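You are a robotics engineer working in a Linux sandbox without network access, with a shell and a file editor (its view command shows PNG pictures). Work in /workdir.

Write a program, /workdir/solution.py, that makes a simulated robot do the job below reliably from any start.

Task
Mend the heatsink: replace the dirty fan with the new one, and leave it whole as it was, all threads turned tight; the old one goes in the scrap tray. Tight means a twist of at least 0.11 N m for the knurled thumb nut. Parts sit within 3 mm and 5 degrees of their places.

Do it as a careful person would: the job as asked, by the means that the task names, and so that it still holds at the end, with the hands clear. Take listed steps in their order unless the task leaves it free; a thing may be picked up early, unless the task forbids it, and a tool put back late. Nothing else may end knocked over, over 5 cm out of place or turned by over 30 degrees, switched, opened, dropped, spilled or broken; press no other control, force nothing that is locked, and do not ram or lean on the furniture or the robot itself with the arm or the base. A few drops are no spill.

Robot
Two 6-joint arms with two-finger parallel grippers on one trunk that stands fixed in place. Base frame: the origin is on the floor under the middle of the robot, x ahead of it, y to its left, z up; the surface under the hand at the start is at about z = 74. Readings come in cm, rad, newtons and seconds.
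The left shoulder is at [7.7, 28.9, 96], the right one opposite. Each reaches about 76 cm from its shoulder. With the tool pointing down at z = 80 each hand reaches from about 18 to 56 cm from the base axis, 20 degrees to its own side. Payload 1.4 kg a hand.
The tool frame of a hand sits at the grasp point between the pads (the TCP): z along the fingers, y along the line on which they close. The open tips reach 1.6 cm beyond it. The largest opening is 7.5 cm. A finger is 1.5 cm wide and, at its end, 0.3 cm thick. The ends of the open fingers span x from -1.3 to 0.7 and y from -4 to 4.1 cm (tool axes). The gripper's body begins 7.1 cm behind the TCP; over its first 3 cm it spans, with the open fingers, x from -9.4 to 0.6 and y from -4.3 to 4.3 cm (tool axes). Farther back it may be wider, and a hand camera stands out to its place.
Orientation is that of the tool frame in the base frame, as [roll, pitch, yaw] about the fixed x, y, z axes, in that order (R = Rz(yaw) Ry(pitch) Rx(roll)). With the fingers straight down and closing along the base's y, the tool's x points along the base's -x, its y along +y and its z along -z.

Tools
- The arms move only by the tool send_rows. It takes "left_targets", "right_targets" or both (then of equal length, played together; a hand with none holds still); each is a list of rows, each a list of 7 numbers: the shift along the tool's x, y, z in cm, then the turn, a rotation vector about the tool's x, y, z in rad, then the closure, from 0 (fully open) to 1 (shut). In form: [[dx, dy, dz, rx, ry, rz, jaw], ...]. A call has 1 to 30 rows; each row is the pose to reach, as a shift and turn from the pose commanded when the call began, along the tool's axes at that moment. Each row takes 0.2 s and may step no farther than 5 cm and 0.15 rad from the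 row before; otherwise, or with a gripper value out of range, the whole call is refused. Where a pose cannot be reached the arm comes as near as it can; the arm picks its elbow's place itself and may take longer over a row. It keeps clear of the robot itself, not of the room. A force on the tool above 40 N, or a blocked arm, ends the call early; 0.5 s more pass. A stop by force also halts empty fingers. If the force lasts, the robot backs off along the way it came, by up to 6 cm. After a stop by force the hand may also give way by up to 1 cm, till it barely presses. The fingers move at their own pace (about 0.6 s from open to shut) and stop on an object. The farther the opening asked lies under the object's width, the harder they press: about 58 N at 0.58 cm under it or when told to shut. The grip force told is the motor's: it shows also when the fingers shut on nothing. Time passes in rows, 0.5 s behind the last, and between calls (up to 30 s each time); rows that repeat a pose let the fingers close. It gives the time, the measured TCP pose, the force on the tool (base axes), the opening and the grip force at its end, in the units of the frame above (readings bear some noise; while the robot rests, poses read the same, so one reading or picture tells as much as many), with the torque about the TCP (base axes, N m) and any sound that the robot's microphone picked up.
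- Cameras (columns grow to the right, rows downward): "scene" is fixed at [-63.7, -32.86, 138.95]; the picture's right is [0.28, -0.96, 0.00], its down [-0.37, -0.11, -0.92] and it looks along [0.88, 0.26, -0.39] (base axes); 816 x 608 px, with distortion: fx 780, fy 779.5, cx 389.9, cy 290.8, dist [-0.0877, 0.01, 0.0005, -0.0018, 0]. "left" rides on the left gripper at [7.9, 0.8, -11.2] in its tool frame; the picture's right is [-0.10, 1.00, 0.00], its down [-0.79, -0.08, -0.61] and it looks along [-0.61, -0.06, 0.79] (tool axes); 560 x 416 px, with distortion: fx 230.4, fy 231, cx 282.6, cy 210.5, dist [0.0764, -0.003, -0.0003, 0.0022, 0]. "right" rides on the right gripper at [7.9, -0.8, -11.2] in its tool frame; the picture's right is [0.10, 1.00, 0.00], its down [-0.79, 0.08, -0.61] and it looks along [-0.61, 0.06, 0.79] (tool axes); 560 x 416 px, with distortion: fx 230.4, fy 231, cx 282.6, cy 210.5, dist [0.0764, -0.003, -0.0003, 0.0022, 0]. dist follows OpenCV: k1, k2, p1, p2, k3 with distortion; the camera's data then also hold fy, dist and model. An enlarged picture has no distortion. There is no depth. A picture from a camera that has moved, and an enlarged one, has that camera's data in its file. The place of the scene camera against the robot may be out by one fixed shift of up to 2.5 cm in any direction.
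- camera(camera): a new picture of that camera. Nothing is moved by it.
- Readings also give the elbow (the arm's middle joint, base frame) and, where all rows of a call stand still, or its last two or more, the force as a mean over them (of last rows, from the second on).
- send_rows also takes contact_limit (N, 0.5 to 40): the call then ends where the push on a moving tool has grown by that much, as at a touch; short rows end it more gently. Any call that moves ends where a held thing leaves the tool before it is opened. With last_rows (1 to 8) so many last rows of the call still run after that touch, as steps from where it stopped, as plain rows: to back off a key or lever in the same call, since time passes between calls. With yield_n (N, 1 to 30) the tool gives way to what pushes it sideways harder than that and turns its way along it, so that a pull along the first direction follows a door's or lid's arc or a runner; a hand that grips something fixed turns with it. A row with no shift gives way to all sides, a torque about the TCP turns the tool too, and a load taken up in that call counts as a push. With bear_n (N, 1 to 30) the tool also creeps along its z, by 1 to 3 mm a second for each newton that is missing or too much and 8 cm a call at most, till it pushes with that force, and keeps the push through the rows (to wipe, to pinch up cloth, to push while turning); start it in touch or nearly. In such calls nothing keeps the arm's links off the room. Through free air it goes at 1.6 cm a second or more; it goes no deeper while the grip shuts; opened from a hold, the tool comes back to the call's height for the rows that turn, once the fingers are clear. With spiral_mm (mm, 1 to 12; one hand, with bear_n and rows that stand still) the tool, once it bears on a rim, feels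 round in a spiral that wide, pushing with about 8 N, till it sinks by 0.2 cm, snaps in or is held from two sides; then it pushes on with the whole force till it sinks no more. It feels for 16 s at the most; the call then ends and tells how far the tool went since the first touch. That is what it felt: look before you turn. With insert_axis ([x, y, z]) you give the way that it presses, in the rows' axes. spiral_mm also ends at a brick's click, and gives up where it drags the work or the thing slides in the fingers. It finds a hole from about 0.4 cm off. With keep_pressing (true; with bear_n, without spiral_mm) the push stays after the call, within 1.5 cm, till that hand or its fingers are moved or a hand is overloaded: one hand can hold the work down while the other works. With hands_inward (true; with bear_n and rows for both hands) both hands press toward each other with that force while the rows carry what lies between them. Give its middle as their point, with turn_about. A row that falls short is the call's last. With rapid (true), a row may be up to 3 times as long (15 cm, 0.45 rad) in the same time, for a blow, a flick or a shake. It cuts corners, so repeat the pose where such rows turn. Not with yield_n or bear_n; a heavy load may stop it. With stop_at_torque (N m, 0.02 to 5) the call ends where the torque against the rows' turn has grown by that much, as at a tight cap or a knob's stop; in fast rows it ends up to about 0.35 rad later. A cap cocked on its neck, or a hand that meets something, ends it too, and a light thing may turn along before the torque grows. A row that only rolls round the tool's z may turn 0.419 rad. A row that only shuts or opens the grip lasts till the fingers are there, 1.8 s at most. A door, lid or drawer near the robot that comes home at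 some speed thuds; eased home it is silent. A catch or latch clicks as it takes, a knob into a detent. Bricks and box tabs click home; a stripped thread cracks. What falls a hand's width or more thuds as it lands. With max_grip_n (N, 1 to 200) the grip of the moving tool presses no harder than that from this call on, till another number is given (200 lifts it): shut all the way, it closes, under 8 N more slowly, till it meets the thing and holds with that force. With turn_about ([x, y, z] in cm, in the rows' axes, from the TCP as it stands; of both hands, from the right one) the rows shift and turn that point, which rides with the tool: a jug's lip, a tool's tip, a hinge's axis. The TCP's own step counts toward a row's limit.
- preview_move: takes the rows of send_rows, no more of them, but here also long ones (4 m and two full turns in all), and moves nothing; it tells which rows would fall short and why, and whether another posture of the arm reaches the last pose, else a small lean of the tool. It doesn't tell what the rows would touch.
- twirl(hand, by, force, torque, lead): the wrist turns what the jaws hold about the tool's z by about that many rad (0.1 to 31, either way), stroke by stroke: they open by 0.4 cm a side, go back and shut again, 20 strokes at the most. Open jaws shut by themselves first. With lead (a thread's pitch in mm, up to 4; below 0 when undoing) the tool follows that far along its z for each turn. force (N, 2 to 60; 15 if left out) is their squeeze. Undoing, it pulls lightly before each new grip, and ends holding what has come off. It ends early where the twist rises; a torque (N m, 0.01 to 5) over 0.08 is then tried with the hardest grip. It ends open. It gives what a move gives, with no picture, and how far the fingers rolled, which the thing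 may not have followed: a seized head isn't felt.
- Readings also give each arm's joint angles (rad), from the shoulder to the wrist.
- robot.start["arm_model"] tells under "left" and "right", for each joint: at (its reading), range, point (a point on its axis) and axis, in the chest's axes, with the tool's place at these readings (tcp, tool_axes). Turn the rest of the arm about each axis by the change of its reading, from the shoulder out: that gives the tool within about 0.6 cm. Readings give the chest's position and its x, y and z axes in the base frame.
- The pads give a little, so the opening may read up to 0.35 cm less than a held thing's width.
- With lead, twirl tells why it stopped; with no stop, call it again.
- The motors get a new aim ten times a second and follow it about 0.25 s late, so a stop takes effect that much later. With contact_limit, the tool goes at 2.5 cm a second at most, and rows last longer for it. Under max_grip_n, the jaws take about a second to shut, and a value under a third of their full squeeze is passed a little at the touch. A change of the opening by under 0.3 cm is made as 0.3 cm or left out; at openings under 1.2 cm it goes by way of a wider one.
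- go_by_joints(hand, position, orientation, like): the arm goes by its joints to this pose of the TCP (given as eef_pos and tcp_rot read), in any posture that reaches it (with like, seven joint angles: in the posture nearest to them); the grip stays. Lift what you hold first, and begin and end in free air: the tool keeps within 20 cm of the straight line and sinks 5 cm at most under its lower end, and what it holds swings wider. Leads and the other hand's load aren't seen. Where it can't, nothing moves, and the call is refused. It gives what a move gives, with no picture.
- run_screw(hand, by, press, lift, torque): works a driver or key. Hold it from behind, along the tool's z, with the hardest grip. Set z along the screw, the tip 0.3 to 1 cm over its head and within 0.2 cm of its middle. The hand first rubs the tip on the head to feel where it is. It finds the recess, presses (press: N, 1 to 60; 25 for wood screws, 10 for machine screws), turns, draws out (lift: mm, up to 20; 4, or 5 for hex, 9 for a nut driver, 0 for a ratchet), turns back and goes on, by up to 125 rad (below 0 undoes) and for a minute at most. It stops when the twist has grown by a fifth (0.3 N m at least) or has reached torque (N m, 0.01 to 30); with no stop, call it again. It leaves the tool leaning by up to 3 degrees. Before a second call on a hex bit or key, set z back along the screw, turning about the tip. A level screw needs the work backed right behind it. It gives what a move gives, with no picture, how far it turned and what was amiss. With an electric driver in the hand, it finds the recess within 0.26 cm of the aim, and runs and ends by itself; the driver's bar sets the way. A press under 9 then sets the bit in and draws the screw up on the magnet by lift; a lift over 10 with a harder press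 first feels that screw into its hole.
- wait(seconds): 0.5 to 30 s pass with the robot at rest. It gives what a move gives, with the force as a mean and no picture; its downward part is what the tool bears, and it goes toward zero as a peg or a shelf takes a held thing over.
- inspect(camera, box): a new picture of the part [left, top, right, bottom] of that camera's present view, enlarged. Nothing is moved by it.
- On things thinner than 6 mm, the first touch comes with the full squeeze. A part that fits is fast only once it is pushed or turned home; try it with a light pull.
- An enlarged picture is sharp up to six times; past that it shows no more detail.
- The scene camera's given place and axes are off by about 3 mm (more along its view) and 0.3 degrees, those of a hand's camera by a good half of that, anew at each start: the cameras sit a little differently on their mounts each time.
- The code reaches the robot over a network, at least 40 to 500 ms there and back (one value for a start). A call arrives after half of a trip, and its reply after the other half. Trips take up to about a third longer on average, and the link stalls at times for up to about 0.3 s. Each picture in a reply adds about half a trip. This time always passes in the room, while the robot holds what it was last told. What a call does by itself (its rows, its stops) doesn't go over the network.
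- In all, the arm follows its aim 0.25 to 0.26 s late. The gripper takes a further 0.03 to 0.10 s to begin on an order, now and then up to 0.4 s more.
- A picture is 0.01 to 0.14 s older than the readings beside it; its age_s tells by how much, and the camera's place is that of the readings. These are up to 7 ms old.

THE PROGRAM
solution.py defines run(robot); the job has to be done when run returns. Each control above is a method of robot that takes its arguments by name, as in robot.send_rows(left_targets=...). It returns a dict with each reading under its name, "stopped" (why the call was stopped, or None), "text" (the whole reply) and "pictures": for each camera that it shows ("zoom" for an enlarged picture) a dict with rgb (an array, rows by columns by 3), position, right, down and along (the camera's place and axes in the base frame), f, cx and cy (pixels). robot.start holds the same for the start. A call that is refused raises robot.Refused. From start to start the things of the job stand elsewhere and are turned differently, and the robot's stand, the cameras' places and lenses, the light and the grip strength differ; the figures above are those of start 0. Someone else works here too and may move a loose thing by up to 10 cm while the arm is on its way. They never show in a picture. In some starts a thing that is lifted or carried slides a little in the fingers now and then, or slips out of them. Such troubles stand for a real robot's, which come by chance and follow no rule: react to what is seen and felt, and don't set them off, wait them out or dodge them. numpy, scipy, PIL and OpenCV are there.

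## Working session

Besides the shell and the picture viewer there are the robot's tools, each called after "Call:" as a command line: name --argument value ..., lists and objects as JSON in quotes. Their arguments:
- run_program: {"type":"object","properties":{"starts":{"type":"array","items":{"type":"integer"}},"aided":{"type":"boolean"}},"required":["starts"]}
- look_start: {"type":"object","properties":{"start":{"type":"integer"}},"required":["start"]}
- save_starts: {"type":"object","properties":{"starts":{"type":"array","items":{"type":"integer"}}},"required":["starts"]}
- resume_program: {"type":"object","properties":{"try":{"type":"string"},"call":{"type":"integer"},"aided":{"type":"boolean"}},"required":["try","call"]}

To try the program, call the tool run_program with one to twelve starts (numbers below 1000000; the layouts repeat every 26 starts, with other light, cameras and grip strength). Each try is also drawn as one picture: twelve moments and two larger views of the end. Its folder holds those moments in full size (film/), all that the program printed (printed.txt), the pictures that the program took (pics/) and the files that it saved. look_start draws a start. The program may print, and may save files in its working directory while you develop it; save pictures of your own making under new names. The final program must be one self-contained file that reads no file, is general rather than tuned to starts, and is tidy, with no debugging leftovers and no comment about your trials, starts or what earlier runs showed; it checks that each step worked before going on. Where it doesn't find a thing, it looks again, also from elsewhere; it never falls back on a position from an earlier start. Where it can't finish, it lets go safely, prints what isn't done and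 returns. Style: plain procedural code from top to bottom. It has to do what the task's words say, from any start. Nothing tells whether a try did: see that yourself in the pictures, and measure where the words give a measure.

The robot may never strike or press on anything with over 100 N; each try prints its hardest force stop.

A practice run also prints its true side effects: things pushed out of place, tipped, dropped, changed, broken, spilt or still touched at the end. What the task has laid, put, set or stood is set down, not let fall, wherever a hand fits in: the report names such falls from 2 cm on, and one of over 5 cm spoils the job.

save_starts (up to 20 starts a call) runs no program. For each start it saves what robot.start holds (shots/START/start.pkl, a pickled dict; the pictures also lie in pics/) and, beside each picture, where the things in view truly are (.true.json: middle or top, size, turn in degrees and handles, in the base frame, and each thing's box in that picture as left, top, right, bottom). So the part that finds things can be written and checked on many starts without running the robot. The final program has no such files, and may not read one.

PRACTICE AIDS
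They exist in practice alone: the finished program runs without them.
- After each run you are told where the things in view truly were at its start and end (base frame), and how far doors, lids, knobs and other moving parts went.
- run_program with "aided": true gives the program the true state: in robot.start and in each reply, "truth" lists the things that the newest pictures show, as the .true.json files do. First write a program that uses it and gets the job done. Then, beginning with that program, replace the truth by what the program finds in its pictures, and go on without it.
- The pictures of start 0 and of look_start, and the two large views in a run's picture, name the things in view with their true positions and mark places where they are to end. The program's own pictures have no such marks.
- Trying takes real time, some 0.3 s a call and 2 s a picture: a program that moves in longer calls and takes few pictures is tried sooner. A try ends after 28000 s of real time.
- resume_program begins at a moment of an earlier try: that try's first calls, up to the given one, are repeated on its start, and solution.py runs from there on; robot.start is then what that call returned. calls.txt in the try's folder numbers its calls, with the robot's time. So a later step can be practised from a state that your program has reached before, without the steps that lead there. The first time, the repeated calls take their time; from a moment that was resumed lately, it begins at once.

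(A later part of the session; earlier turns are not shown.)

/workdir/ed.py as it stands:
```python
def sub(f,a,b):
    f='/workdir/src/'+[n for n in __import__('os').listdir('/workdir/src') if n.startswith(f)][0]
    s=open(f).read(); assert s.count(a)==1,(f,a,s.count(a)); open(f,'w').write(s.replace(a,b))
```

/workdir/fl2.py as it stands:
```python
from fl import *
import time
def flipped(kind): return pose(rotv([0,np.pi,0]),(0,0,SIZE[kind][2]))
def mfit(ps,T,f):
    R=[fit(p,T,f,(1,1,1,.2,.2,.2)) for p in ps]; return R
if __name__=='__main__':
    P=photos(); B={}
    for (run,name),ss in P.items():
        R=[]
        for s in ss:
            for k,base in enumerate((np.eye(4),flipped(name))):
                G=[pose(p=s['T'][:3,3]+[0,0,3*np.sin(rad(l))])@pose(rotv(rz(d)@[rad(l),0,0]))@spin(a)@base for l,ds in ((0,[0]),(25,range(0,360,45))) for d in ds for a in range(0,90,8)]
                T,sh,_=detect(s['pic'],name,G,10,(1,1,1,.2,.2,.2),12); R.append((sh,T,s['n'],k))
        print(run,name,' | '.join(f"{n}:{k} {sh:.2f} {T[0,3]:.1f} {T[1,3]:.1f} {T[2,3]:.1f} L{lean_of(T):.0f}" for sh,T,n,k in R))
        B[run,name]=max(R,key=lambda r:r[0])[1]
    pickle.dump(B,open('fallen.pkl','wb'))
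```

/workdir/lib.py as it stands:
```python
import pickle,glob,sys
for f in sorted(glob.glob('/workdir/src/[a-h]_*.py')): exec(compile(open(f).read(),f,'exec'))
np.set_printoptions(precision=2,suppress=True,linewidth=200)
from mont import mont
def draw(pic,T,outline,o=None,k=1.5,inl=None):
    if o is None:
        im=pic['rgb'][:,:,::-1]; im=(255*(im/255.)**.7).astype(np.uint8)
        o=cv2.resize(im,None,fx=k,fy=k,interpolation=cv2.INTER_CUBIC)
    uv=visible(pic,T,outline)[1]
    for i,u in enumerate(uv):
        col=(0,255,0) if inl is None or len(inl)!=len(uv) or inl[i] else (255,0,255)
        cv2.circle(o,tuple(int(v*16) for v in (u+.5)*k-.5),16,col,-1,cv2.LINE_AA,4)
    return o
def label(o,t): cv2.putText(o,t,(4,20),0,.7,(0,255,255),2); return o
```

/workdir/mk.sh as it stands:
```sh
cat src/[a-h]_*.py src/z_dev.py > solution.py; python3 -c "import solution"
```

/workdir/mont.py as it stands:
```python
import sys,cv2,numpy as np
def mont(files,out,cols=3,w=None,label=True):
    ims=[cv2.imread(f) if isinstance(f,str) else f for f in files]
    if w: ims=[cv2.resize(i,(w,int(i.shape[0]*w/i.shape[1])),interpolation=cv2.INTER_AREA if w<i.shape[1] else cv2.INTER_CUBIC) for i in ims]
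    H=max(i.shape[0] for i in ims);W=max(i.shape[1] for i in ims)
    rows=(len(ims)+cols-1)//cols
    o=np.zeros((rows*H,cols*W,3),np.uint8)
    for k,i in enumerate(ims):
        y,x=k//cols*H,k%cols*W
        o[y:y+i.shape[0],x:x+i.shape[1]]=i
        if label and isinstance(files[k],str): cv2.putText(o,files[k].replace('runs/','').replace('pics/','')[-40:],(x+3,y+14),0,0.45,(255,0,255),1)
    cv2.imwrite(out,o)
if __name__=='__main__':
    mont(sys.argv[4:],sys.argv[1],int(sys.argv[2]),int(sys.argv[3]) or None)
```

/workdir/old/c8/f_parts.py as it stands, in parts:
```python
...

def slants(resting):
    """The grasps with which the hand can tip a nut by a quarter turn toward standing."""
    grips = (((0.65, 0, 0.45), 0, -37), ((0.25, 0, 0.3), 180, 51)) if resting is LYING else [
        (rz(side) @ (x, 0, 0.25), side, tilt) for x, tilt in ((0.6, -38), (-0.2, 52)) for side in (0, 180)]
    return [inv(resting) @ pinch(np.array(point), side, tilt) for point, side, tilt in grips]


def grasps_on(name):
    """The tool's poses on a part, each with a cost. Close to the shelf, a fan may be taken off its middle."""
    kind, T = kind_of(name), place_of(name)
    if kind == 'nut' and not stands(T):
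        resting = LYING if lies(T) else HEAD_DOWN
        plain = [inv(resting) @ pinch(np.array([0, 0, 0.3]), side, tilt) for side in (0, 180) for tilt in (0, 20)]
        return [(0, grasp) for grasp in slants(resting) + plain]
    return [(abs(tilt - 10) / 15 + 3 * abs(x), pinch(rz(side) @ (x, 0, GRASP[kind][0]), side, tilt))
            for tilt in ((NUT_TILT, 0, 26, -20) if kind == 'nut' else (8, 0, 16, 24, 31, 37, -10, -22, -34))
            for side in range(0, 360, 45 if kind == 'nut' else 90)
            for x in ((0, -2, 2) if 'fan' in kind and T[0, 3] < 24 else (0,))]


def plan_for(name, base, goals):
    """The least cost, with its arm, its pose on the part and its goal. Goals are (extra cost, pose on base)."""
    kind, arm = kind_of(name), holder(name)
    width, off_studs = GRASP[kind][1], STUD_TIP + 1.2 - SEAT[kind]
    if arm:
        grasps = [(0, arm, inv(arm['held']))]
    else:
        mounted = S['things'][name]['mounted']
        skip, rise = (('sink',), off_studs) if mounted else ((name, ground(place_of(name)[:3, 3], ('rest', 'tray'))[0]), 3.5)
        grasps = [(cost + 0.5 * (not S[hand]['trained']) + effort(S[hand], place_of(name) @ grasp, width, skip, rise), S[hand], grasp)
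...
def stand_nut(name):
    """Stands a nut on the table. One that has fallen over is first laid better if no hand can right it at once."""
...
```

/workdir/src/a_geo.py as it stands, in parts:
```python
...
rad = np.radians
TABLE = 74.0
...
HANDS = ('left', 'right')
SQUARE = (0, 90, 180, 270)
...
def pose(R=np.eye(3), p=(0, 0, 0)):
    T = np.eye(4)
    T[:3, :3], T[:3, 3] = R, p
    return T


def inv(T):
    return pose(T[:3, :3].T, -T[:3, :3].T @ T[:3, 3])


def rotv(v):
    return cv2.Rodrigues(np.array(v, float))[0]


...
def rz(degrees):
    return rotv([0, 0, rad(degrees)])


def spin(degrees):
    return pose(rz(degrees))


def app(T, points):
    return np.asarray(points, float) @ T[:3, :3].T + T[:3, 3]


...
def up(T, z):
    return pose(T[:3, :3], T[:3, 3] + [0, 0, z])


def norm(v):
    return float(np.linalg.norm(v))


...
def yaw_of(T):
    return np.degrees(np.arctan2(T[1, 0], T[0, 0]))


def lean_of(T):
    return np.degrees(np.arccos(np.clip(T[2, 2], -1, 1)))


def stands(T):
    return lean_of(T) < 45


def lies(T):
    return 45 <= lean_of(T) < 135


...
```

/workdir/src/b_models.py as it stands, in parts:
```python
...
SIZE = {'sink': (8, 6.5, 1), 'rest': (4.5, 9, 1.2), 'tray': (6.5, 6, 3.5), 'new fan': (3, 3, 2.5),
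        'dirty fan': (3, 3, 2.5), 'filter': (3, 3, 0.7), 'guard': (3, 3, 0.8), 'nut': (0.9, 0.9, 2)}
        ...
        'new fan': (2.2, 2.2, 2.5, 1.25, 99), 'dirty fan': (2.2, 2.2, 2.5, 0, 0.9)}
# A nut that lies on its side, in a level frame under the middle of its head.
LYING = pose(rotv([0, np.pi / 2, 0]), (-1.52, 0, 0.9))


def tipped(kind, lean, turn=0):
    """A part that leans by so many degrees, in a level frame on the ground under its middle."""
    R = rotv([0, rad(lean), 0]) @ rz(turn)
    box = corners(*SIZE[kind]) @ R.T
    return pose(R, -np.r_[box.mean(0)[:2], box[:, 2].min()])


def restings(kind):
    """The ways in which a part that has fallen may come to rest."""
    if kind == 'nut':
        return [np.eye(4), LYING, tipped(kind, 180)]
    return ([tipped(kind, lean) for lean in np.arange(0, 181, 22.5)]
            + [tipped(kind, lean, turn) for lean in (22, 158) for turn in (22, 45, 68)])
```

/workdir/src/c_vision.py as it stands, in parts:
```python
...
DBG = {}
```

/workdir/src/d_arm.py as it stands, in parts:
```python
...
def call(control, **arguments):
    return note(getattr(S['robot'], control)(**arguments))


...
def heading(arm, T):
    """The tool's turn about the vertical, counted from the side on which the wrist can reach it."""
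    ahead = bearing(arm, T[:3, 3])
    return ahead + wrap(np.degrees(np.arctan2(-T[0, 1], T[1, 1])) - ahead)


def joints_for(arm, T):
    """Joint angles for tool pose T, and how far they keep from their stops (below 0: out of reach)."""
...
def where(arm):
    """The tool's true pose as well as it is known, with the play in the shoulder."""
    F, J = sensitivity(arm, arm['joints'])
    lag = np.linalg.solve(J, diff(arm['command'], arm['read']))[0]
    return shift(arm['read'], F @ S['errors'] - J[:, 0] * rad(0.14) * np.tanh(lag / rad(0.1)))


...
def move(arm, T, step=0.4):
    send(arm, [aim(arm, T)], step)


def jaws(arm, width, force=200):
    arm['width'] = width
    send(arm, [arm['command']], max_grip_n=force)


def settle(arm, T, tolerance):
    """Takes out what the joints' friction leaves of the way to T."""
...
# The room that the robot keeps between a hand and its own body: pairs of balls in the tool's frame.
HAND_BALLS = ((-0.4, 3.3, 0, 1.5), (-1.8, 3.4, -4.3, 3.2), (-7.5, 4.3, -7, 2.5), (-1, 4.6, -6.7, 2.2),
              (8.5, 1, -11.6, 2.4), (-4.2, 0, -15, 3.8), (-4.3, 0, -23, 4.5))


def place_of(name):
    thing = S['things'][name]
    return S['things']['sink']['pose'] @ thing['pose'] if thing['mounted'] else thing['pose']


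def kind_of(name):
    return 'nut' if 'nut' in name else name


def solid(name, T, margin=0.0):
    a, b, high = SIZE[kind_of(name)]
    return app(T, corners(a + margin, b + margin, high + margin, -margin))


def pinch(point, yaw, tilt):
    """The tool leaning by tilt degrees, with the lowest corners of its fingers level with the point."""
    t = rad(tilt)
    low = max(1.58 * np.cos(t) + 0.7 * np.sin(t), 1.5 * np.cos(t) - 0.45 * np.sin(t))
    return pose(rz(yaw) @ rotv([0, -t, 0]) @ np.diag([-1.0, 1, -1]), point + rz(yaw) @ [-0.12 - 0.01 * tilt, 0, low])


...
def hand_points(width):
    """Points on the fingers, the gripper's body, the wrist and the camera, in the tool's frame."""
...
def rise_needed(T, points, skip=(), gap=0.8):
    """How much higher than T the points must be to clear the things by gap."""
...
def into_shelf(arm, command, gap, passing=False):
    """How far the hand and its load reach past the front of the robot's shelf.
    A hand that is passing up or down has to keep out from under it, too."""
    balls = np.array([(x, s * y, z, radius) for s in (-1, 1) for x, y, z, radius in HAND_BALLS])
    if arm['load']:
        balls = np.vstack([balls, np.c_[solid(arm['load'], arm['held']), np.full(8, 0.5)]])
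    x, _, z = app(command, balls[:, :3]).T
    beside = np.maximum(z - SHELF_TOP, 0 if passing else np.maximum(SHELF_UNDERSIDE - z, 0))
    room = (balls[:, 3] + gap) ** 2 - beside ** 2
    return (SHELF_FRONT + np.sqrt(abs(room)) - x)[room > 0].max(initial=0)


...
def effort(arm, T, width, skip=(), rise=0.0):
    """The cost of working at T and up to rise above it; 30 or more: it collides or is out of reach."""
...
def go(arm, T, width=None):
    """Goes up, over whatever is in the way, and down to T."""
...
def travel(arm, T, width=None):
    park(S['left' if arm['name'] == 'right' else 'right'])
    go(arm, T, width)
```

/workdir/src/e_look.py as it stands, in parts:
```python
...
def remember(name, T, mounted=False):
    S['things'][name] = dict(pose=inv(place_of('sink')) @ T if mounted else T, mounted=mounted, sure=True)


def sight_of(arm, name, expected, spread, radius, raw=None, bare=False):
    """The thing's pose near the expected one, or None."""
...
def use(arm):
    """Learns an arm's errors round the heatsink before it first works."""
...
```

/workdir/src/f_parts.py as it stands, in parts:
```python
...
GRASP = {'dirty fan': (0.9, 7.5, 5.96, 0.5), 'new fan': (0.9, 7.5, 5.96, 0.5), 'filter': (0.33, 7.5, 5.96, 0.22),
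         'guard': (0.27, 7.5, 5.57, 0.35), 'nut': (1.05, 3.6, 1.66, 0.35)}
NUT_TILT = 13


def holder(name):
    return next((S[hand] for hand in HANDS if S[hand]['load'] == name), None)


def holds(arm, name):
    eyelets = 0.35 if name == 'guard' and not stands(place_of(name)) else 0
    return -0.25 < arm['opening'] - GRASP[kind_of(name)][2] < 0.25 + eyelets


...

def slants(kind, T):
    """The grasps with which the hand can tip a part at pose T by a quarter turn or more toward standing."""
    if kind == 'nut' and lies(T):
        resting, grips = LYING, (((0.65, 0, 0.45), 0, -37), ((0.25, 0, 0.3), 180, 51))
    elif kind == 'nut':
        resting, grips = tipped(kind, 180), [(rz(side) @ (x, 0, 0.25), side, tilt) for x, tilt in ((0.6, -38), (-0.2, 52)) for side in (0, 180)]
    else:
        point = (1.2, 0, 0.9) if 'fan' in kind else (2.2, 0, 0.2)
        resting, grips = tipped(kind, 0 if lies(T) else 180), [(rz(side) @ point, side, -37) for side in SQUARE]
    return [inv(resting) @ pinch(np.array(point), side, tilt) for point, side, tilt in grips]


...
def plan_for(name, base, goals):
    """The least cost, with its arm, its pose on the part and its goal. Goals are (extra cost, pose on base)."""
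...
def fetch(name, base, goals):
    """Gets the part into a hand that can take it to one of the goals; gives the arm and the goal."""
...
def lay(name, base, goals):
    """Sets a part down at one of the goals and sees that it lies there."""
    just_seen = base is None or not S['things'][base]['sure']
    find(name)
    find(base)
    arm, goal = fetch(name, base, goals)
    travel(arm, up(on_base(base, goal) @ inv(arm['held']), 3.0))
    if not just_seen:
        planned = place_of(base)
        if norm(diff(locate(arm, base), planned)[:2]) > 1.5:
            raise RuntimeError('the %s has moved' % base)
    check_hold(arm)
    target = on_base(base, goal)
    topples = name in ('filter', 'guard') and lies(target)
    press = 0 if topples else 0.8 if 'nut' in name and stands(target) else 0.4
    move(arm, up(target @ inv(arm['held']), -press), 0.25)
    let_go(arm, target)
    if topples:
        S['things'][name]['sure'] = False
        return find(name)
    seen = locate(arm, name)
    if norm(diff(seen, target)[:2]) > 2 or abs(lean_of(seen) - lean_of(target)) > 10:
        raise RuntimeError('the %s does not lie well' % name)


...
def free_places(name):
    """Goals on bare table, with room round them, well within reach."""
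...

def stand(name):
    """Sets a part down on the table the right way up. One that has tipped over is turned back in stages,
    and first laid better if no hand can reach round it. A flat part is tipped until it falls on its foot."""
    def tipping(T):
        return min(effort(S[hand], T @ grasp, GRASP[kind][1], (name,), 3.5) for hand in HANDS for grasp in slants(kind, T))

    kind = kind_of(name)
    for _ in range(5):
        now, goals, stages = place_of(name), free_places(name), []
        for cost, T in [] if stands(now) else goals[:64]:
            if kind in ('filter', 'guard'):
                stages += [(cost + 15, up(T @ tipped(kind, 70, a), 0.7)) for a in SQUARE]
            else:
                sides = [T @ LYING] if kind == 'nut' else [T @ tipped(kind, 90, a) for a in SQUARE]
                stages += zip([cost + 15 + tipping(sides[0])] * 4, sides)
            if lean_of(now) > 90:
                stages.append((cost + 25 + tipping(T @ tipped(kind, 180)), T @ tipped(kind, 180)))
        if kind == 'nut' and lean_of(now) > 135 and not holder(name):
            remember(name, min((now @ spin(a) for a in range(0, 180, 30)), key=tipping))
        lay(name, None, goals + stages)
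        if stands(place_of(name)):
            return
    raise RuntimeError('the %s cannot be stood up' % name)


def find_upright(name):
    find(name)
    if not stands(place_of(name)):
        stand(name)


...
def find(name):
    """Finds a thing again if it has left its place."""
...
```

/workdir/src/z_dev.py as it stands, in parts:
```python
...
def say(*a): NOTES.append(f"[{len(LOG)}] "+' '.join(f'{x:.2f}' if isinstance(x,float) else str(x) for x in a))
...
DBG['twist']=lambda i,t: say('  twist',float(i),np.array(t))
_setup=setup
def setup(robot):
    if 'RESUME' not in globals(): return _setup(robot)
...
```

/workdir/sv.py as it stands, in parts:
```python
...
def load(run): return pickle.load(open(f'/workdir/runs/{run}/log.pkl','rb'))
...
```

```bash
cd /workdir; cat > t25.py <<'E'
from lib import *
S.update(pickle.load(open('runs/048_start325/ck237.pkl','rb')))
print({k:(place_of(k)[:3,3].round(1),int(yaw_of(place_of(k)))) for k in S['things']})
print([tuple(T[:2,3]) for c,T in free_places('filter')[::8]],[round(c,1) for c,T in free_places('filter')[::8]])
S0=S['things']; S['things']={}
arm=S['right']
for kind,leans in (('filter',(70,74,77)),('new fan',(90,))):
  for lean in leans:
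    g=slants(kind,tipped(kind,180))
    for a in SQUARE:
      for k,gr in enumerate(g):
        G=pose(p=(0,0,74))@tipped(kind,lean,a)@gr
        if G[2,2]<-.2 and abs(G[2,1])<.3 and a==0: print(kind,lean,a,k,'tilt',round(180-lean_of(G)),'low',app(G,hand_points(7.5))[:,2].min()-74,'tcp',G[:3,3])
for t in (-37,53,67,73):
  print(t)
  for r in (25,30,35,40,45,50,55,60,65):
    print('  r',r,[round(joints_for(arm,pinch(np.array([7.7+r,-28.9,74+(4.5 if t>60 else 1)]),a,t))[1],2) for a in (0,30,60,90,120,150,180)])
E
python3 t25.py; python3 -c "
import pickle,numpy as np,cv2
for i,f in enumerate(['runs/048_start325/ck237.pkl','runs/048_start328/ck231.pkl']):
    S=pickle.load(open(f,'rb')); b=np.uint8(S['bare'])[::-1,::-1]*255
    o=b if i==0 else np.hstack([o,b])
cv2.imwrite('m1.png',cv2.resize(o,None,fx=3,fy=3,interpolation=0))"
```

```text
{'dirty fan': (array([44.9, -8.8, 79.8]), 44), 'filter': (array([44.9, -8.8, 82.3]), 44), 'guard': (array([44.9, -8.8, 83. ]), 44), 'first nut': (array([36.9, -0.9, 74. ]), 132), 'second nut': (array([ 49.5, -21.7,  74. ]), 140), 'sink': (array([44.9, -8.8, 74. ]), 44), 'rest': (array([ 39.9, -26.2,  74. ]), 44), 'tray': (array([57.4,  5.4, 74. ]), 43), 'new fan': (array([ 30.4, -13.7,  74. ]), 55)}
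[(np.float64(57.0), np.float64(-18.0)), (np.float64(57.5), np.float64(-22.5)), (np.float64(54.0), np.float64(-27.0)), (np.float64(24.5), np.float64(-20.5)), (np.float64(60.5), np.float64(-18.0)), (np.float64(61.0), np.float64(-14.5)), (np.float64(63.0), np.float64(21.5)), (np.float64(64.5), np.float64(-13.5)), (np.float64(64.0), np.float64(-17.0)), (np.float64(63.0), np.float64(-10.0)), (np.float64(66.5), np.float64(22.5)), (np.float64(61.0), np.float64(-21.5)), (np.float64(66.5), np.float64(-10.5)), (np.float64(59.5), np.float64(20.0)), (np.float64(67.5), np.float64(26.0)), (np.float64(65.0), np.float64(-7.0)), (np.float64(70.0), np.float64(22.0)), (np.float64(68.0), np.float64(19.0)), (np.float64(68.0), np.float64(-14.0)), (np.float64(69.5), np.float64(-8.5))] [np.float64(0.0), np.float64(0.1), np.float64(1.0), np.float64(1.2), np.float64(1.8), np.float64(3.4), np.float64(4.4), np.float64(4.9), np.float64(5.3), np.float64(5.7), np.float64(6.2), np.float64(6.3), np.float64(6.5), np.float64(6.7), np.float64(7.8), np.float64(7.8), np.float64(8.0), np.float64(8.3), np.float64(8.6), np.float64(9.0)]
filter 70 0 0 tilt 73 low -2.537034535865999 tcp [-2.08  0.   78.79]
filter 74 0 0 tilt 69 low -1.3130331851861143 tcp [-1.94  0.   78.97]
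filter 77 0 0 tilt 66 low -0.39050660433041173 tcp [-1.84  0.   79.09]
new fan 90 0 0 tilt 53 low 2.5870175119749774 tcp [-1.12  0.   78.45]
-37
  r 25 [np.float64(0.46), np.float64(0.59), np.float64(1.02), np.float64(0.97), np.float64(0.56), np.float64(-0.17), np.float64(-1.01)]
  r 30 [np.float64(0.01), np.float64(0.2), np.float64(0.74), np.float64(0.96), np.float64(0.44), np.float64(-0.29), np.float64(-1.03)]
  r 35 [-1.0, np.float64(-0.66), np.float64(0.37), np.float64(0.94), np.float64(0.35), np.float64(-0.36), np.float64(-1.04)]
  r 40 [-1.0, -1.0, -1.0, np.float64(0.78), np.float64(0.28), np.float64(-0.41), np.float64(-1.05)]
  r 45 [-1.0, -1.0, -1.0, np.float64(0.53), np.float64(0.23), np.float64(-0.44), np.float64(-1.06)]
  r 50 [-1.0, -1.0, -1.0, -1.0, np.float64(0.19), np.float64(-0.47), np.float64(-1.06)]
  r 55 [-1.0, -1.0, -1.0, -1.0, np.float64(0.16), np.float64(-0.49), np.float64(-1.06)]
  r 60 [-1.0, -1.0, -1.0, -1.0, -1.0, np.float64(-0.51), np.float64(-1.06)]
  r 65 [-1.0, -1.0, -1.0, -1.0, -1.0, np.float64(-0.52), np.float64(-1.07)]
53
  r 25 [np.float64(-0.03), np.float64(0.08), np.float64(0.45), np.float64(-0.08), np.float64(-0.54), np.float64(-0.83), np.float64(-1.06)]
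  r 30 [np.float64(0.17), np.float64(0.27), np.float64(0.62), np.float64(-0.0), np.float64(-0.51), np.float64(-0.82), np.float64(-1.07)]
  r 35 [np.float64(0.37), np.float64(0.47), np.float64(0.65), np.float64(0.06), np.float64(-0.49), np.float64(-0.85), -1.0]
  r 40 [np.float64(0.58), np.float64(0.68), np.float64(0.66), np.float64(0.1), np.float64(-0.66), -1.0, -1.0]
  r 45 [np.float64(0.8), np.float64(0.9), np.float64(0.67), np.float64(0.14), -1.0, -1.0, -1.0]
  r 50 [np.float64(0.98), np.float64(1.05), np.float64(0.68), -1.0, -1.0, -1.0, -1.0]
  r 55 [np.float64(1.03), np.float64(0.95), np.float64(0.65), -1.0, -1.0, -1.0, -1.0]
  r 60 [np.float64(0.85), np.float64(0.75), np.float64(0.2), -1.0, -1.0, -1.0, -1.0]
  r 65 [np.float64(0.6), np.float64(0.46), -1.0, -1.0, -1.0, -1.0, -1.0]
67
  r 25 [np.float64(-0.71), np.float64(-0.04), np.float64(0.37), np.float64(-0.42), np.float64(-0.75), np.float64(-0.93), np.float64(-1.07)]
  r 30 [np.float64(-0.14), np.float64(0.14), np.float64(0.38), np.float64(-0.33), np.float64(-0.72), np.float64(-1.16), np.float64(-1.49)]
  r 35 [np.float64(0.11), np.float64(0.33), np.float64(0.39), np.float64(-0.26), np.float64(-1.01), -1.0, -1.0]
  r 40 [np.float64(0.29), np.float64(0.53), np.float64(0.41), np.float64(-0.2), -1.0, -1.0, -1.0]
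  r 45 [np.float64(0.44), np.float64(0.65), np.float64(0.43), np.float64(-0.34), -1.0, -1.0, -1.0]
  r 50 [np.float64(0.58), np.float64(0.78), np.float64(0.45), -1.0, -1.0, -1.0, -1.0]
  r 55 [np.float64(0.73), np.float64(0.91), np.float64(0.46), -1.0, -1.0, -1.0, -1.0]
  r 60 [np.float64(0.88), np.float64(0.9), np.float64(0.47), -1.0, -1.0, -1.0, -1.0]
  r 65 [np.float64(0.8), np.float64(0.68), -1.0, -1.0, -1.0, -1.0, -1.0]
73
  r 25 [np.float64(-1.24), np.float64(-0.31), np.float64(0.27), np.float64(-0.58), np.float64(-0.84), np.float64(-0.97), np.float64(-1.1)]
  r 30 [np.float64(-0.56), np.float64(-0.07), np.float64(0.27), np.float64(-0.51), np.float64(-0.82), np.float64(-1.54), -1.0]
  r 35 [np.float64(-0.2), np.float64(0.11), np.float64(0.29), np.float64(-0.44), np.float64(-1.45), -1.0, -1.0]
  r 40 [np.float64(0.02), np.float64(0.27), np.float64(0.31), np.float64(-0.38), -1.0, -1.0, -1.0]
  r 45 [np.float64(0.2), np.float64(0.41), np.float64(0.33), -1.0, -1.0, -1.0, -1.0]
  r 50 [np.float64(0.36), np.float64(0.55), np.float64(0.35), -1.0, -1.0, -1.0, -1.0]
  r 55 [np.float64(0.52), np.float64(0.69), np.float64(0.37), -1.0, -1.0, -1.0, -1.0]
  r 60 [np.float64(0.68), np.float64(0.85), np.float64(0.38), -1.0, -1.0, -1.0, -1.0]
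  r 65 [np.float64(0.85), np.float64(0.74), -1.0, -1.0, -1.0, -1.0, -1.0]
```

View /workdir/m1.png

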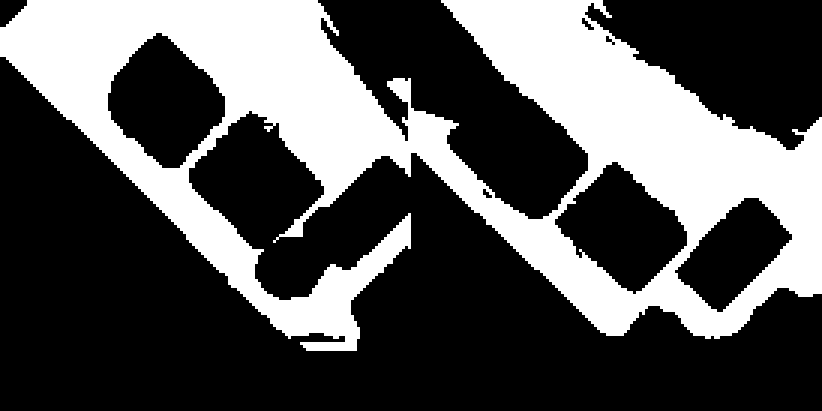

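```bash
cd /workdir; mkdir -p old/c9; cp src/*.py old/c9/; grep -n "def stand_nut" -A32 old/c8/f_parts.py; grep -n "def grasps_on" -A24 old/c8/f_parts.py; grep -n "SLANT" old/c8/*.py | head; cat ed.py stop.txt; cat sv.py
```

```text
251:def stand_nut(name):
252-    """Stands a nut on the table. One that has fallen over is first laid better if no hand can right it at once."""
253-    def tipping(T, resting):
254-        return min(effort(S[hand], T @ grasp, 3.6, (name,), 3.5) for hand in HANDS for grasp in slants(resting))
255-
256-    for _ in range(4):
257-        now, goals, fallen = place_of(name), free_places(name), []
258-        if not stands(now):
259-            fallen = [(cost + 15 + tipping(T @ LYING, LYING), T @ LYING) for cost, T in goals[:40]]
260-        if not stands(now) and not lies(now):
261-            fallen += [(cost + 25, T @ HEAD_DOWN) for cost, T in goals[:16]]
262-            if not holder(name):
263-                remember(name, min((now @ spin(a) for a in range(0, 180, 30)), key=lambda T: tipping(T, HEAD_DOWN)))
264-        lay(name, None, goals + fallen)
265-        if stands(place_of(name)):
266-            return
267-    raise RuntimeError('the %s cannot be stood up' % name)
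268-
269-
270-def ground(place, bases=('sink', 'rest', 'tray')):
271-    """What a part lies on at this place, and how high above the table."""
272-    for base in bases:
273-        if (abs(app(inv(place_of(base)), place))[:2] < SIZE[base][:2]).all():
274-            return base, {'sink': 1.0, 'rest': 1.1, 'tray': 0.4}[base]
275-    return None, 0.0
276-
277-
278-def look_at(spot, distance, turn=0):
279-    """Points a free hand at a spot, its camera away from the robot's shelf; gives the arm, or None."""
280-    def cost(arm, a, tilt, T):
281-        return (effort(arm, T, 7.5) + tilt / 10 + abs(a - turn) / 50 + (not arm['trained'])
282-                + max(0, 24 - (T @ arm['mount'])[0, 3]) / 2)
283-
34:def grasps_on(name):
35-    """The tool's poses on a part, each with a cost. Close to the shelf, a fan may be taken off its middle."""
36-    kind, T = kind_of(name), place_of(name)
37-    if kind == 'nut' and not stands(T):
38-        resting = LYING if lies(T) else HEAD_DOWN
39-        plain = [inv(resting) @ pinch(np.array([0, 0, 0.3]), side, tilt) for side in (0, 180) for tilt in (0, 20)]
40-        return [(0, grasp) for grasp in slants(resting) + plain]
41-    return [(abs(tilt - 10) / 15 + 3 * abs(x), pinch(rz(side) @ (x, 0, GRASP[kind][0]), side, tilt))
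42-            for tilt in ((NUT_TILT, 0, 26, -20) if kind == 'nut' else (8, 0, 16, 24, 31, 37, -10, -22, -34))
43-            for side in range(0, 360, 45 if kind == 'nut' else 90)
44-            for x in ((0, -2, 2) if 'fan' in kind and T[0, 3] < 24 else (0,))]
45-
46-
47-def plan_for(name, base, goals):
48-    """The least cost, with its arm, its pose on the part and its goal. Goals are (extra cost, pose on base)."""
49-    kind, arm = kind_of(name), holder(name)
50-    width, off_studs = GRASP[kind][1], STUD_TIP + 1.2 - SEAT[kind]
51-    if arm:
52-        grasps = [(0, arm, inv(arm['held']))]
53-    else:
54-        mounted = S['things'][name]['mounted']
55-        skip, rise = (('sink',), off_studs) if mounted else ((name, ground(place_of(name)[:3, 3], ('rest', 'tray'))[0]), 3.5)
56-        grasps = [(cost + 0.5 * (not S[hand]['trained']) + effort(S[hand], place_of(name) @ grasp, width, skip, rise), S[hand], grasp)
57-                  for hand in HANDS for cost, grasp in grasps_on(name)]
58-    plan = (100,)
def sub(f,a,b):
    f='/workdir/src/'+[n for n in __import__('os').listdir('/workdir/src') if n.startswith(f)][0]
    s=open(f).read(); assert s.count(a)==1,(f,a,s.count(a)); open(f,'w').write(s.replace(a,b))
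_mount=mount
def mount(name):
    if name!='new fan': raise SystemError('stop')
    _mount(name)
# python3 sv.py RUN cols call[:k] ...   draws the logged sights
from lib import *
def load(run): return pickle.load(open(f'/workdir/runs/{run}/log.pkl','rb'))
def big(p): return dict(p,rgb=cv2.imdecode(p['jpg'],1),free=cv2.imdecode(p['free'],0).astype(np.float32))
if __name__=='__main__':
    ims=[]
    for a in sys.argv[2:]:
        if '_' in a: L=load(a)['log']; run=a; continue
        for s in L[int(a)-1].get('sights',[]):
            p=big(s['pic']); f=OUTLINE[kind_of(s['name'])] if 'E' not in s else (lambda eye:s['E'].astype(float)); fit(p,s['T'],f,[1e-4]*6,(1.5,))
            o=draw(p,s['T'],f,inl=DBG.get('inl'),k=1); o[p['free']<.5]//=2; ims.append(label(o,f"{run[:3]} {a} {s['name']} {s['share']:.2f}"))
    mont(ims,'m1.png',int(sys.argv[1]))
```

```bash
cd /workdir; cat > t25.py <<'E'
from lib import *
S.update(pickle.load(open('runs/048_start325/ck237.pkl','rb')))
print(np.array(S['right']['model']['range']), S['right']['model']['point'])
for x in (28,33,38):
 for z in (92,98,104):
  print(x,z)
  for t in (70,90):
   for hand,s in (('right',1),('left',-1)):
    arm=S[hand]
    print('  ',t,hand,np.array([joints_for(arm,pinch(np.array([x,0,z]),90*s,t)@spin(a))[1] for a in (-135,-90,-45,0,45,90,135)]))
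E
python3 t25.py
```

```text
[[-2.58  3.02]
 [-1.54  2.06]
 [ 0.    0.  ]
 [ 0.03  3.05]
 [-1.54  1.54]
 [ 0.03  3.11]
 [-2.06  2.06]] [[6.0, -30.0, -4.09], [7.78, -29.08, 0.0], [7.78, -29.08, 0.0], [11.59, -27.11, 26.05], [34.0, -15.52, 26.51], [37.54, -13.69, 19.13], [34.04, -15.48, 15.58]]
28 92
   70 right [-2.09  0.07  0.39  0.53  0.59  0.55  0.46]
   70 left [ 0.46  0.55  0.59  0.53  0.39  0.07 -2.08]
   90 right [-2.8  -0.39 -0.12  0.04  0.02 -0.1  -0.45]
   90 left [-0.44 -0.1   0.02  0.04 -0.12 -0.39 -2.8 ]
28 98
   70 right [-2.09  0.07  0.55  0.65  0.59  0.55  0.46]
   70 left [ 0.46  0.55  0.59  0.65  0.55  0.07 -2.08]
   90 right [-2.8   0.09  0.24  0.36  0.36  0.2  -0.45]
   90 left [-0.44  0.2   0.36  0.36  0.24  0.09 -2.8 ]
28 104
   70 right [-2.09  0.07  0.7   0.65  0.59  0.55  0.46]
   70 left [ 0.46  0.55  0.59  0.65  0.7   0.07 -2.08]
   90 right [-2.8   0.26  0.37  0.48  0.42  0.4  -0.45]
   90 left [-0.44  0.4   0.42  0.48  0.37  0.26 -2.8 ]
33 92
   70 right [-1.93 -0.03  0.57  0.57  0.53  0.5   0.48]
   70 left [ 0.48  0.5   0.53  0.57  0.57 -0.03 -1.93]
   90 right [-2.8  -0.21 -0.    0.13  0.14  0.04 -0.45]
   90 left [-0.44  0.04  0.14  0.13 -0.   -0.21 -2.8 ]
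33 98
   70 right [-1.93 -0.03  0.61  0.57  0.53  0.5   0.48]
   70 left [ 0.48  0.5   0.53  0.57  0.61 -0.03 -1.93]
   90 right [-2.8   0.15  0.35  0.39  0.35  0.29 -0.45]
   90 left [-0.44  0.29  0.35  0.39  0.35  0.15 -2.8 ]
33 104
   70 right [-1.93 -0.03  0.61  0.57  0.53  0.5   0.48]
   70 left [ 0.48  0.5   0.53  0.57  0.61 -0.03 -1.93]
   90 right [-2.8   0.41  0.44  0.39  0.35  0.34 -0.45]
   90 left [-0.44  0.34  0.35  0.39  0.44  0.4  -2.8 ]
38 92
   70 right [-1.8  -0.12  0.54  0.52  0.49  0.46  0.45]
   70 left [ 0.45  0.46  0.49  0.52  0.54 -0.12 -1.8 ]
   90 right [-2.8  -0.06  0.11  0.23  0.25  0.18 -0.45]
   90 left [-0.44  0.18  0.25  0.23  0.11 -0.06 -2.8 ]
38 98
   70 right [-1.8  -0.12  0.54  0.52  0.49  0.46  0.45]
   70 left [ 0.45  0.46  0.49  0.52  0.54 -0.12 -1.8 ]
   90 right [-2.8   0.22  0.37  0.33  0.3   0.29 -0.45]
   90 left [-0.44  0.29  0.3   0.33  0.37  0.22 -2.8 ]
38 104
   70 right [-1.8  -0.12  0.54  0.52  0.49  0.46  0.45]
   70 left [ 0.45  0.46  0.49  0.52  0.54 -0.12 -1.8 ]
   90 right [-2.8   0.39  0.37  0.33  0.3   0.29 -0.45]
   90 left [-0.44  0.29  0.3   0.33  0.37  0.39 -2.8 ]
```

```bash
cd /workdir; cat > e1.py <<'E'
from ed import sub
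import re
f='/workdir/src/f_parts.py'; s=open(f).read()
a=s.index('def slants(kind, T)'); b=s.index('def plan_for(')
s=s[:a]+'''def slants(resting):
    """The grasps with which the hand can tip a fallen nut by a quarter turn toward standing."""
    grips = ((((0.65, 0, 0.45), 0, -37), ((0.25, 0, 0.3), 180, 51)) if lies(resting) else
             [(rz(side) @ (x, 0, 0.25), side, tilt) for x, tilt in ((0.6, -38), (-0.2, 52)) for side in (0, 180)])
    return [inv(resting) @ pinch(np.array(point), side, tilt) for point, side, tilt in grips]


def grasps_on(name):
    """The tool's poses on a part, each with a cost. Close to the shelf, a fan may be taken off its middle.
    A guard that has tipped over is taken by two of its eyelets."""
    kind, T = kind_of(name), place_of(name)
    if stands(T):
        return [(abs(tilt - 10) / 15 + 3 * abs(x), pinch(rz(side) @ (x, 0, GRASP[kind][0]), side, tilt))
                for tilt in ((NUT_TILT, 0, 26, -20) if kind == 'nut' else (8, 0, 16, 24, 31, 37, -10, -22, -34))
                for side in range(0, 360, 45 if kind == 'nut' else 90)
                for x in ((0, -2, 2) if 'fan' in kind and T[0, 3] < 24 else (0,))]
    if kind == 'nut':
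        resting = LYING if lies(T) else HEAD_DOWN
        plain = [inv(resting) @ pinch(np.array([0, 0, 0.3]), side, tilt) for side in (0, 180) for tilt in (0, 20)]
        return [(0, grasp) for grasp in slants(resting) + plain]
    offsets, height = {'guard': ((-2.5, 2.5), 0.25), 'filter': ((0, -2, 2), 0.2)}.get(kind, ((0, -2, 2), 1.2))
    grips = ([(tipped(kind, 180), rz(side) @ (x, 0, height), side) for side in SQUARE for x in offsets]
             + [(tipped(kind, 90, a), np.array([0, 0, 4.3]), side) for a in SQUARE for side in (0, 180)])
    grasps = [(norm(point[:2]), inv(resting) @ pinch(point, side, tilt))
              for resting, point, side in grips for tilt in (8, 24, 38, -8, -24, -38)]
    return [(cost + 5 * (1 + (T @ grasp)[2, 2]), grasp) for cost, grasp in grasps]


'''+s[b:]
a=s.index('def stand(name)'); b=s.index('def find_upright(')
s=s[:a]+'''def stand_nut(name):
    """Stands a nut on the table. One that has fallen over is first laid better if no hand can right it at once."""
    def tipping(T, resting):
        return min(effort(S[hand], T @ grasp, 3.6, (name,), 3.5) for hand in HANDS for grasp in slants(resting))

    for _ in range(4):
        now, goals, fallen = place_of(name), free_places(name), []
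        if not stands(now):
            fallen = [(cost + 15 + tipping(T @ LYING, LYING), T @ LYING) for cost, T in goals[:40]]
        if not stands(now) and not lies(now):
            fallen += [(cost + 25, T @ HEAD_DOWN) for cost, T in goals[:16]]
            if not holder(name):
                remember(name, min((now @ spin(a) for a in range(0, 180, 30)), key=lambda T: tipping(T, HEAD_DOWN)))
        lay(name, None, goals + fallen)
        if stands(place_of(name)):
            return
    raise RuntimeError('the %s cannot be stood up' % name)


def hand_over(name):
    """Passes a part that has tipped over to the other hand, which takes it from its upper side."""
    def cost(part, grasp):
        A, B = part @ inv(giver['held']), part @ grasp
        gaps = np.linalg.norm(app(A, HAND_BALLS[:, None, :3]) - app(B, HAND_BALLS[:, :3]), axis=2) - HAND_BALLS[:, 3:] - HAND_BALLS[:, 3]
        margin = min(joints_for(giver, A)[1], joints_for(taker, B)[1]) if max(abs(A[2, 1]), abs(B[2, 1])) < 0.8 else -1
        return 20 * max(0, 1.5 - gaps.min()) + 50 * max(0, 0.3 - margin) + norm(grasp[:2, 3]) + A[2, 2] + B[2, 2]

    giver, kind = holder(name), kind_of(name)
    taker, sense = (S['right'], 1) if giver['name'] == 'left' else (S['left'], -1)
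    parts = [pose(rotv([sense * rad(lean), 0, 0]) @ rz(a), MEETING) for lean in (45, 70, 90) for a in range(0, 360, 45)]
    grasps = [pinch(rz(side) @ (x, 0, 0.7 if 'fan' in kind else -0.4), side, 8)
              for side in SQUARE for x in ((0,) if kind == 'guard' else (0, -1.5, 1.5))]
    part, grasp = min(((part, grasp) for part in parts for grasp in grasps), key=lambda plan: cost(*plan))
    DBG['pass'](cost(part, grasp), part, grasp, giver)
    travel(giver, part @ inv(giver['held']))
    part = where(giver) @ giver['held']
    go(taker, part @ grasp @ pose(p=(0, 0, -7)), 7.5)
    move(taker, part @ grasp @ pose(p=(0, 0, -3)))
    DBG['look'](taker, name, part)
    move(taker, part @ grasp, 0.3)
    settle(taker, part @ grasp, 0.15)
    jaws(taker, 0, 25)
    DBG['look'](taker, name, part)
    passed = holds(taker, name)
    empty, full = (giver, taker) if passed else (taker, giver)
    jaws(empty, 7.5)
    empty['load'] = None
    full.update(load=name, held=inv(where(full)) @ part)
    move(empty, where(empty) @ pose(p=(0, 0, -7)))
    if not passed:
        raise RuntimeError('the other hand has missed the %s' % name)


def stand(name):
    """Sets a part down on the table the right way up."""
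    if kind_of(name) == 'nut':
        return stand_nut(name)
    if not holder(name):
        use(S['left'])
        use(S['right'])
        fetch(name, None, [(0, up(place_of(name), 8))])
    if holder(name)['held'][2, 2] > -0.7:
        hand_over(name)
    lay(name, None, [(cost, T if 'fan' in name else up(T, 0.6)) for cost, T in free_places(name)])


'''+s[b:]
open(f,'w').write(s)
sub('f',"""    topples = name in ('filter', 'guard') and lies(target)
    press = 0 if topples else 0.8 if 'nut' in name and stands(target) else 0.4
""","""    press = 0.8 if 'nut' in name and stands(target) else 0.4
""")
sub('f',"""    if topples:
        S['things'][name]['sure'] = False
        return find(name)
""","")
sub('f',"NUT_TILT = 13\n","NUT_TILT = 13\nMEETING = (36, 0, TABLE + 28)\n")
sub('b',"""LYING = pose(rotv([0, np.pi / 2, 0]), (-1.52, 0, 0.9))
""","""LYING = pose(rotv([0, np.pi / 2, 0]), (-1.52, 0, 0.9))
HEAD_DOWN = pose(rotv([0, np.pi, 0]), (0, 0, 2))
""")
sub('b',"LYING, tipped(kind, 180)]","LYING, HEAD_DOWN]")
sub('b',"# A nut that lies on its side, in a level frame under the middle of its head.","# A nut that lies on its side or on its head, in a level frame under the middle of its head.")
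sub('d',"""HAND_BALLS = ((-0.4, 3.3, 0, 1.5), (-1.8, 3.4, -4.3, 3.2), (-7.5, 4.3, -7, 2.5), (-1, 4.6, -6.7, 2.2),
              (8.5, 1, -11.6, 2.4), (-4.2, 0, -15, 3.8), (-4.3, 0, -23, 4.5))
""","""HAND_BALLS = np.array([(x, s * y, z, radius) for s in (-1, 1) for x, y, z, radius in (
    (-0.4, 3.3, 0, 1.5), (-1.8, 3.4, -4.3, 3.2), (-7.5, 4.3, -7, 2.5), (-1, 4.6, -6.7, 2.2),
    (8.5, 1, -11.6, 2.4), (-4.2, 0, -15, 3.8), (-4.3, 0, -23, 4.5))])
""")
sub('d',"""    balls = np.array([(x, s * y, z, radius) for s in (-1, 1) for x, y, z, radius in HAND_BALLS])
    if arm['load']:
        balls = np.vstack([balls, np.c_[solid(arm['load'], arm['held']), np.full(8, 0.5)]])
""","""    balls = HAND_BALLS
    if arm['load']:
        balls = np.vstack([balls, np.c_[solid(arm['load'], arm['held']), np.full(8, 0.5)]])
""")
sub('z',"_setup=setup\n","""DBG['pass']=lambda c,part,grasp,giver: say('  pass',float(c),giver['name'],'lean',int(lean_of(part)),'grasp',grasp[:3,3],'giver',inv(giver['held'])[:3,3])
def _look(arm,name,part):
    r=call('camera',camera=arm['name']); t=[x for x in r.get('truth',[]) if name.split()[-1] in str(x.get('name'))] if isinstance(r.get('truth'),list) else None
    say('  truth',t,'est',app(part,(0,0,SIZE[name][2]/2)),'forces',r.get('left_wrist_force'),r.get('right_wrist_force'),arm['opening'])
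    sight_of(arm,name,part,(.5,.5,.5,.06,.06,.06),1.5,bare=True)
DBG['look']=_look
_setup=setup
""")
E
python3 e1.py; sh mk.sh
cat > t2.py <<'E'
from fl2 import *
import time,copy
G=stand.__globals__
D=pickle.load(open('fallenD.pkl','rb'))
poses={(r,n):T for r,n,i,p,T in D}
poses['049','new fan']=pose(rz(-43),(53,-1.1,74))@tipped('new fan',90)
class Stop(Exception): pass
def pas(c,part,grasp,giver):
    A,B=part@inv(giver['held']),part@grasp; taker=S['left' if giver['name']=='right' else 'right']
    gaps = np.linalg.norm(app(A, HAND_BALLS[:, None, :3]) - app(B, HAND_BALLS[:, :3]), axis=2) - HAND_BALLS[:, 3:] - HAND_BALLS[:, 3]
    print(f"   pass {c:.1f} lean {lean_of(part):.0f} gap {gaps.min():.1f} margins {joints_for(giver,A)[1]:.2f} {joints_for(taker,B)[1]:.2f} tilts {180-lean_of(A):.0f} {180-lean_of(B):.0f} rolls {A[2,1]:.2f} {B[2,1]:.2f}",grasp[:3,3]); raise Stop
DBG['pass']=pas
for (run,name),T in poses.items():
    S.update(pickle.load(open('runs/048_start325/ck237.pkl' if run<'052' else 'runs/048_start328/ck231.pkl','rb')))
    remember(name,T); print(run,name,round(lean_of(T)),app(inv(place_of('sink'))@T,(0,0,SIZE[name][2]/2))); t=time.time()
    p=plan_for(name,None,[(0,up(T,8))])
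    if len(p)==1: print('  no plan'); continue
    c,arm,grasp,goal=p; X=T@grasp
    print(f"   cost {c:.1f} {arm['name']} pick tilt {180-lean_of(X):.0f} roll {np.degrees(np.arcsin(X[2,1])):.0f} hd {heading(arm,X):.0f} t {time.time()-t:.1f}",grasp[:3,3],'hit',round(rise_needed(X,hand_points(7.5),(name,)),1))
    arm.update(load=name,held=inv(grasp))
    try: hand_over(name)
    except Stop: print('   t',round(time.time()-t,1))
E
python3 t2.py
```

```text
049 guard 6 [-7.83 -1.21  1.43]
   cost 35.5 right pick tilt 22 roll -1 hd 52 t 0.5 [-0.28  0.    1.98] hit 0.5
   pass 205.4 lean 45 gap -5.6 margins -1.00 -0.14 tilts 29 37 rolls -0.00 -0.00 [-0.2   0.    1.26]
   t 0.9
049 filter 160 [-8.14  9.25  1.78]
   cost 2.9 right pick tilt 28 roll -14 hd 16 t 1.0 [-1.5   0.   -1.18] hit 0.0
   pass 8.3 lean 90 gap 1.4 margins 0.17 0.19 tilts 64 96 rolls 0.71 -0.71 [-0.   -0.2   1.26]
   t 1.8
049 dirty fan 136 [10.37  3.47  3.01]
   cost 52.5 right pick tilt 20 roll 0 hd 46 t 1.2 [ 1.88  0.   -0.25] hit 2.0
   pass 2.6 lean 70 gap 1.4 margins 0.36 0.49 tilts 92 76 rolls -0.66 -0.66 [0.   0.2  2.36]
   t 2.0
050 guard 178 [ 7.95 10.3   0.66]
   cost 3.5 left pick tilt 24 roll -2 hd -38 t 0.9 [-0.    2.86 -1.18] hit 0.0
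   pass 17.3 lean 90 gap 1.2 margins 0.09 0.19 tilts 73 96 rolls -0.71 0.71 [-0.2   0.    1.26]
   t 1.2
050 filter 170 [-4.38 -8.72  1.03]
   cost 4.3 right pick tilt 17 roll -5 hd -72 t 1.6 [ 0.   -1.96 -1.05] hit 0.0
   pass 13.2 lean 90 gap 1.3 margins 0.23 0.14 tilts 84 96 rolls 0.71 -0.71 [0.   1.7  1.26]
   t 2.5
050 dirty fan 155 [-10.93   2.17   2.95]
   cost 1.7 right pick tilt 36 roll 15 hd 1 t 1.4 [2.76 0.   0.99] hit 0.0
   pass 21.0 lean 90 gap 1.6 margins 0.02 -0.11 tilts 56 84 rolls 0.71 -0.71 [-1.3   0.    2.36]
   t 2.2
051 guard 162 [ 8.92 -2.14  1.22]
   cost 78.8 left pick tilt 42 roll -18 hd -45 t 1.4 [ 0.   -2.   -1.13] hit 4.4
   pass 11.6 lean 90 gap 1.2 margins 0.18 0.19 tilts 64 96 rolls -0.71 0.71 [-0.2   0.    1.26]
   t 1.7
051 filter 168 [-9.17  2.    2.26]
   cost 0.9 right pick tilt 35 roll 11 hd 31 t 1.4 [ 0.5   0.   -1.18] hit 0.0
   pass 7.3 lean 90 gap 2.2 margins 0.15 0.19 tilts 64 96 rolls 0.71 -0.71 [-0.   -0.2   1.26]
   t 2.3
051 new fan 179 [ -3.53 -17.5    1.32]
   cost 0.6 right pick tilt 24 roll 1 hd 17 t 1.7 [ 0.36  0.   -0.43] hit 0.0
   pass 10.6 lean 90 gap 2.4 margins 0.09 0.17 tilts 73 96 rolls 0.71 -0.71 [-0.   -0.2   2.36]
   t 2.5
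052 guard 167 [ 4.26 -8.75  0.96]
   cost 5.3 right pick tilt 6 roll -4 hd -61 t 1.2 [ 0.   -2.3  -1.11] hit 0.0
   pass 19.1 lean 90 gap 1.0 margins 0.12 0.19 tilts 96 96 rolls -0.71 -0.71 [-0.2   0.    1.26]
   t 1.4
052 filter 179 [-4.63 11.94  0.39]
   cost 3.5 left pick tilt 23 roll 0 hd -147 t 0.9 [-0.36 -0.   -1.23] hit 0.0
   pass 9.5 lean 90 gap 2.3 margins 0.11 0.19 tilts 73 96 rolls -0.71 0.71 [-0.   -0.2   1.26]
   t 1.7
052 dirty fan 139 [10.32  1.55  2.92]
   cost 1.5 left pick tilt 3 roll -0 hd 45 t 1.0 [-0.26  0.   -0.16] hit 0.0
   pass 5.6 lean 70 gap 1.2 margins 0.52 0.49 tilts 82 76 rolls 0.66 0.66 [-0.   -0.2   2.36]
   t 1.9
052 new fan 167 [-7.84 -8.62  1.97]
   cost 0.6 right pick tilt 27 roll 13 hd 31 t 1.4 [ 0.36  0.   -0.43] hit 0.0
   pass 10.6 lean 90 gap 2.4 margins 0.09 0.17 tilts 73 96 rolls 0.71 -0.71 [-0.   -0.2   2.36]
   t 2.3
053 guard 167 [-1.   -6.89  1.58]
   cost 35.6 right pick tilt 7 roll 7 hd -18 t 1.1 [ 0.   -2.3  -1.11] hit 0.2
   pass 19.1 lean 90 gap 1.0 margins 0.12 0.19 tilts 96 96 rolls -0.71 -0.71 [-0.2   0.    1.26]
   t 1.4
053 new fan 180 [-12.46   5.96   1.31]
   cost 0.6 right pick tilt 8 roll -0 hd 96 t 0.9 [ 0.04  0.   -0.25] hit 0.0
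   pass 6.7 lean 90 gap 2.0 margins 0.57 0.17 tilts 84 96 rolls -0.71 -0.71 [0.   0.2  2.36]
   t 1.7
049 new fan 90 [11.16 -0.13  3.  ]
   cost 1.7 left pick tilt 38 roll 0 hd -43 t 0.4 [-2.98  0.    0.75] hit 0.0
   pass 0.6 lean 70 gap 2.1 margins 0.69 0.58 tilts 72 64 rolls 0.66 0.66 [1.3  0.   2.36]
   t 1.4
```

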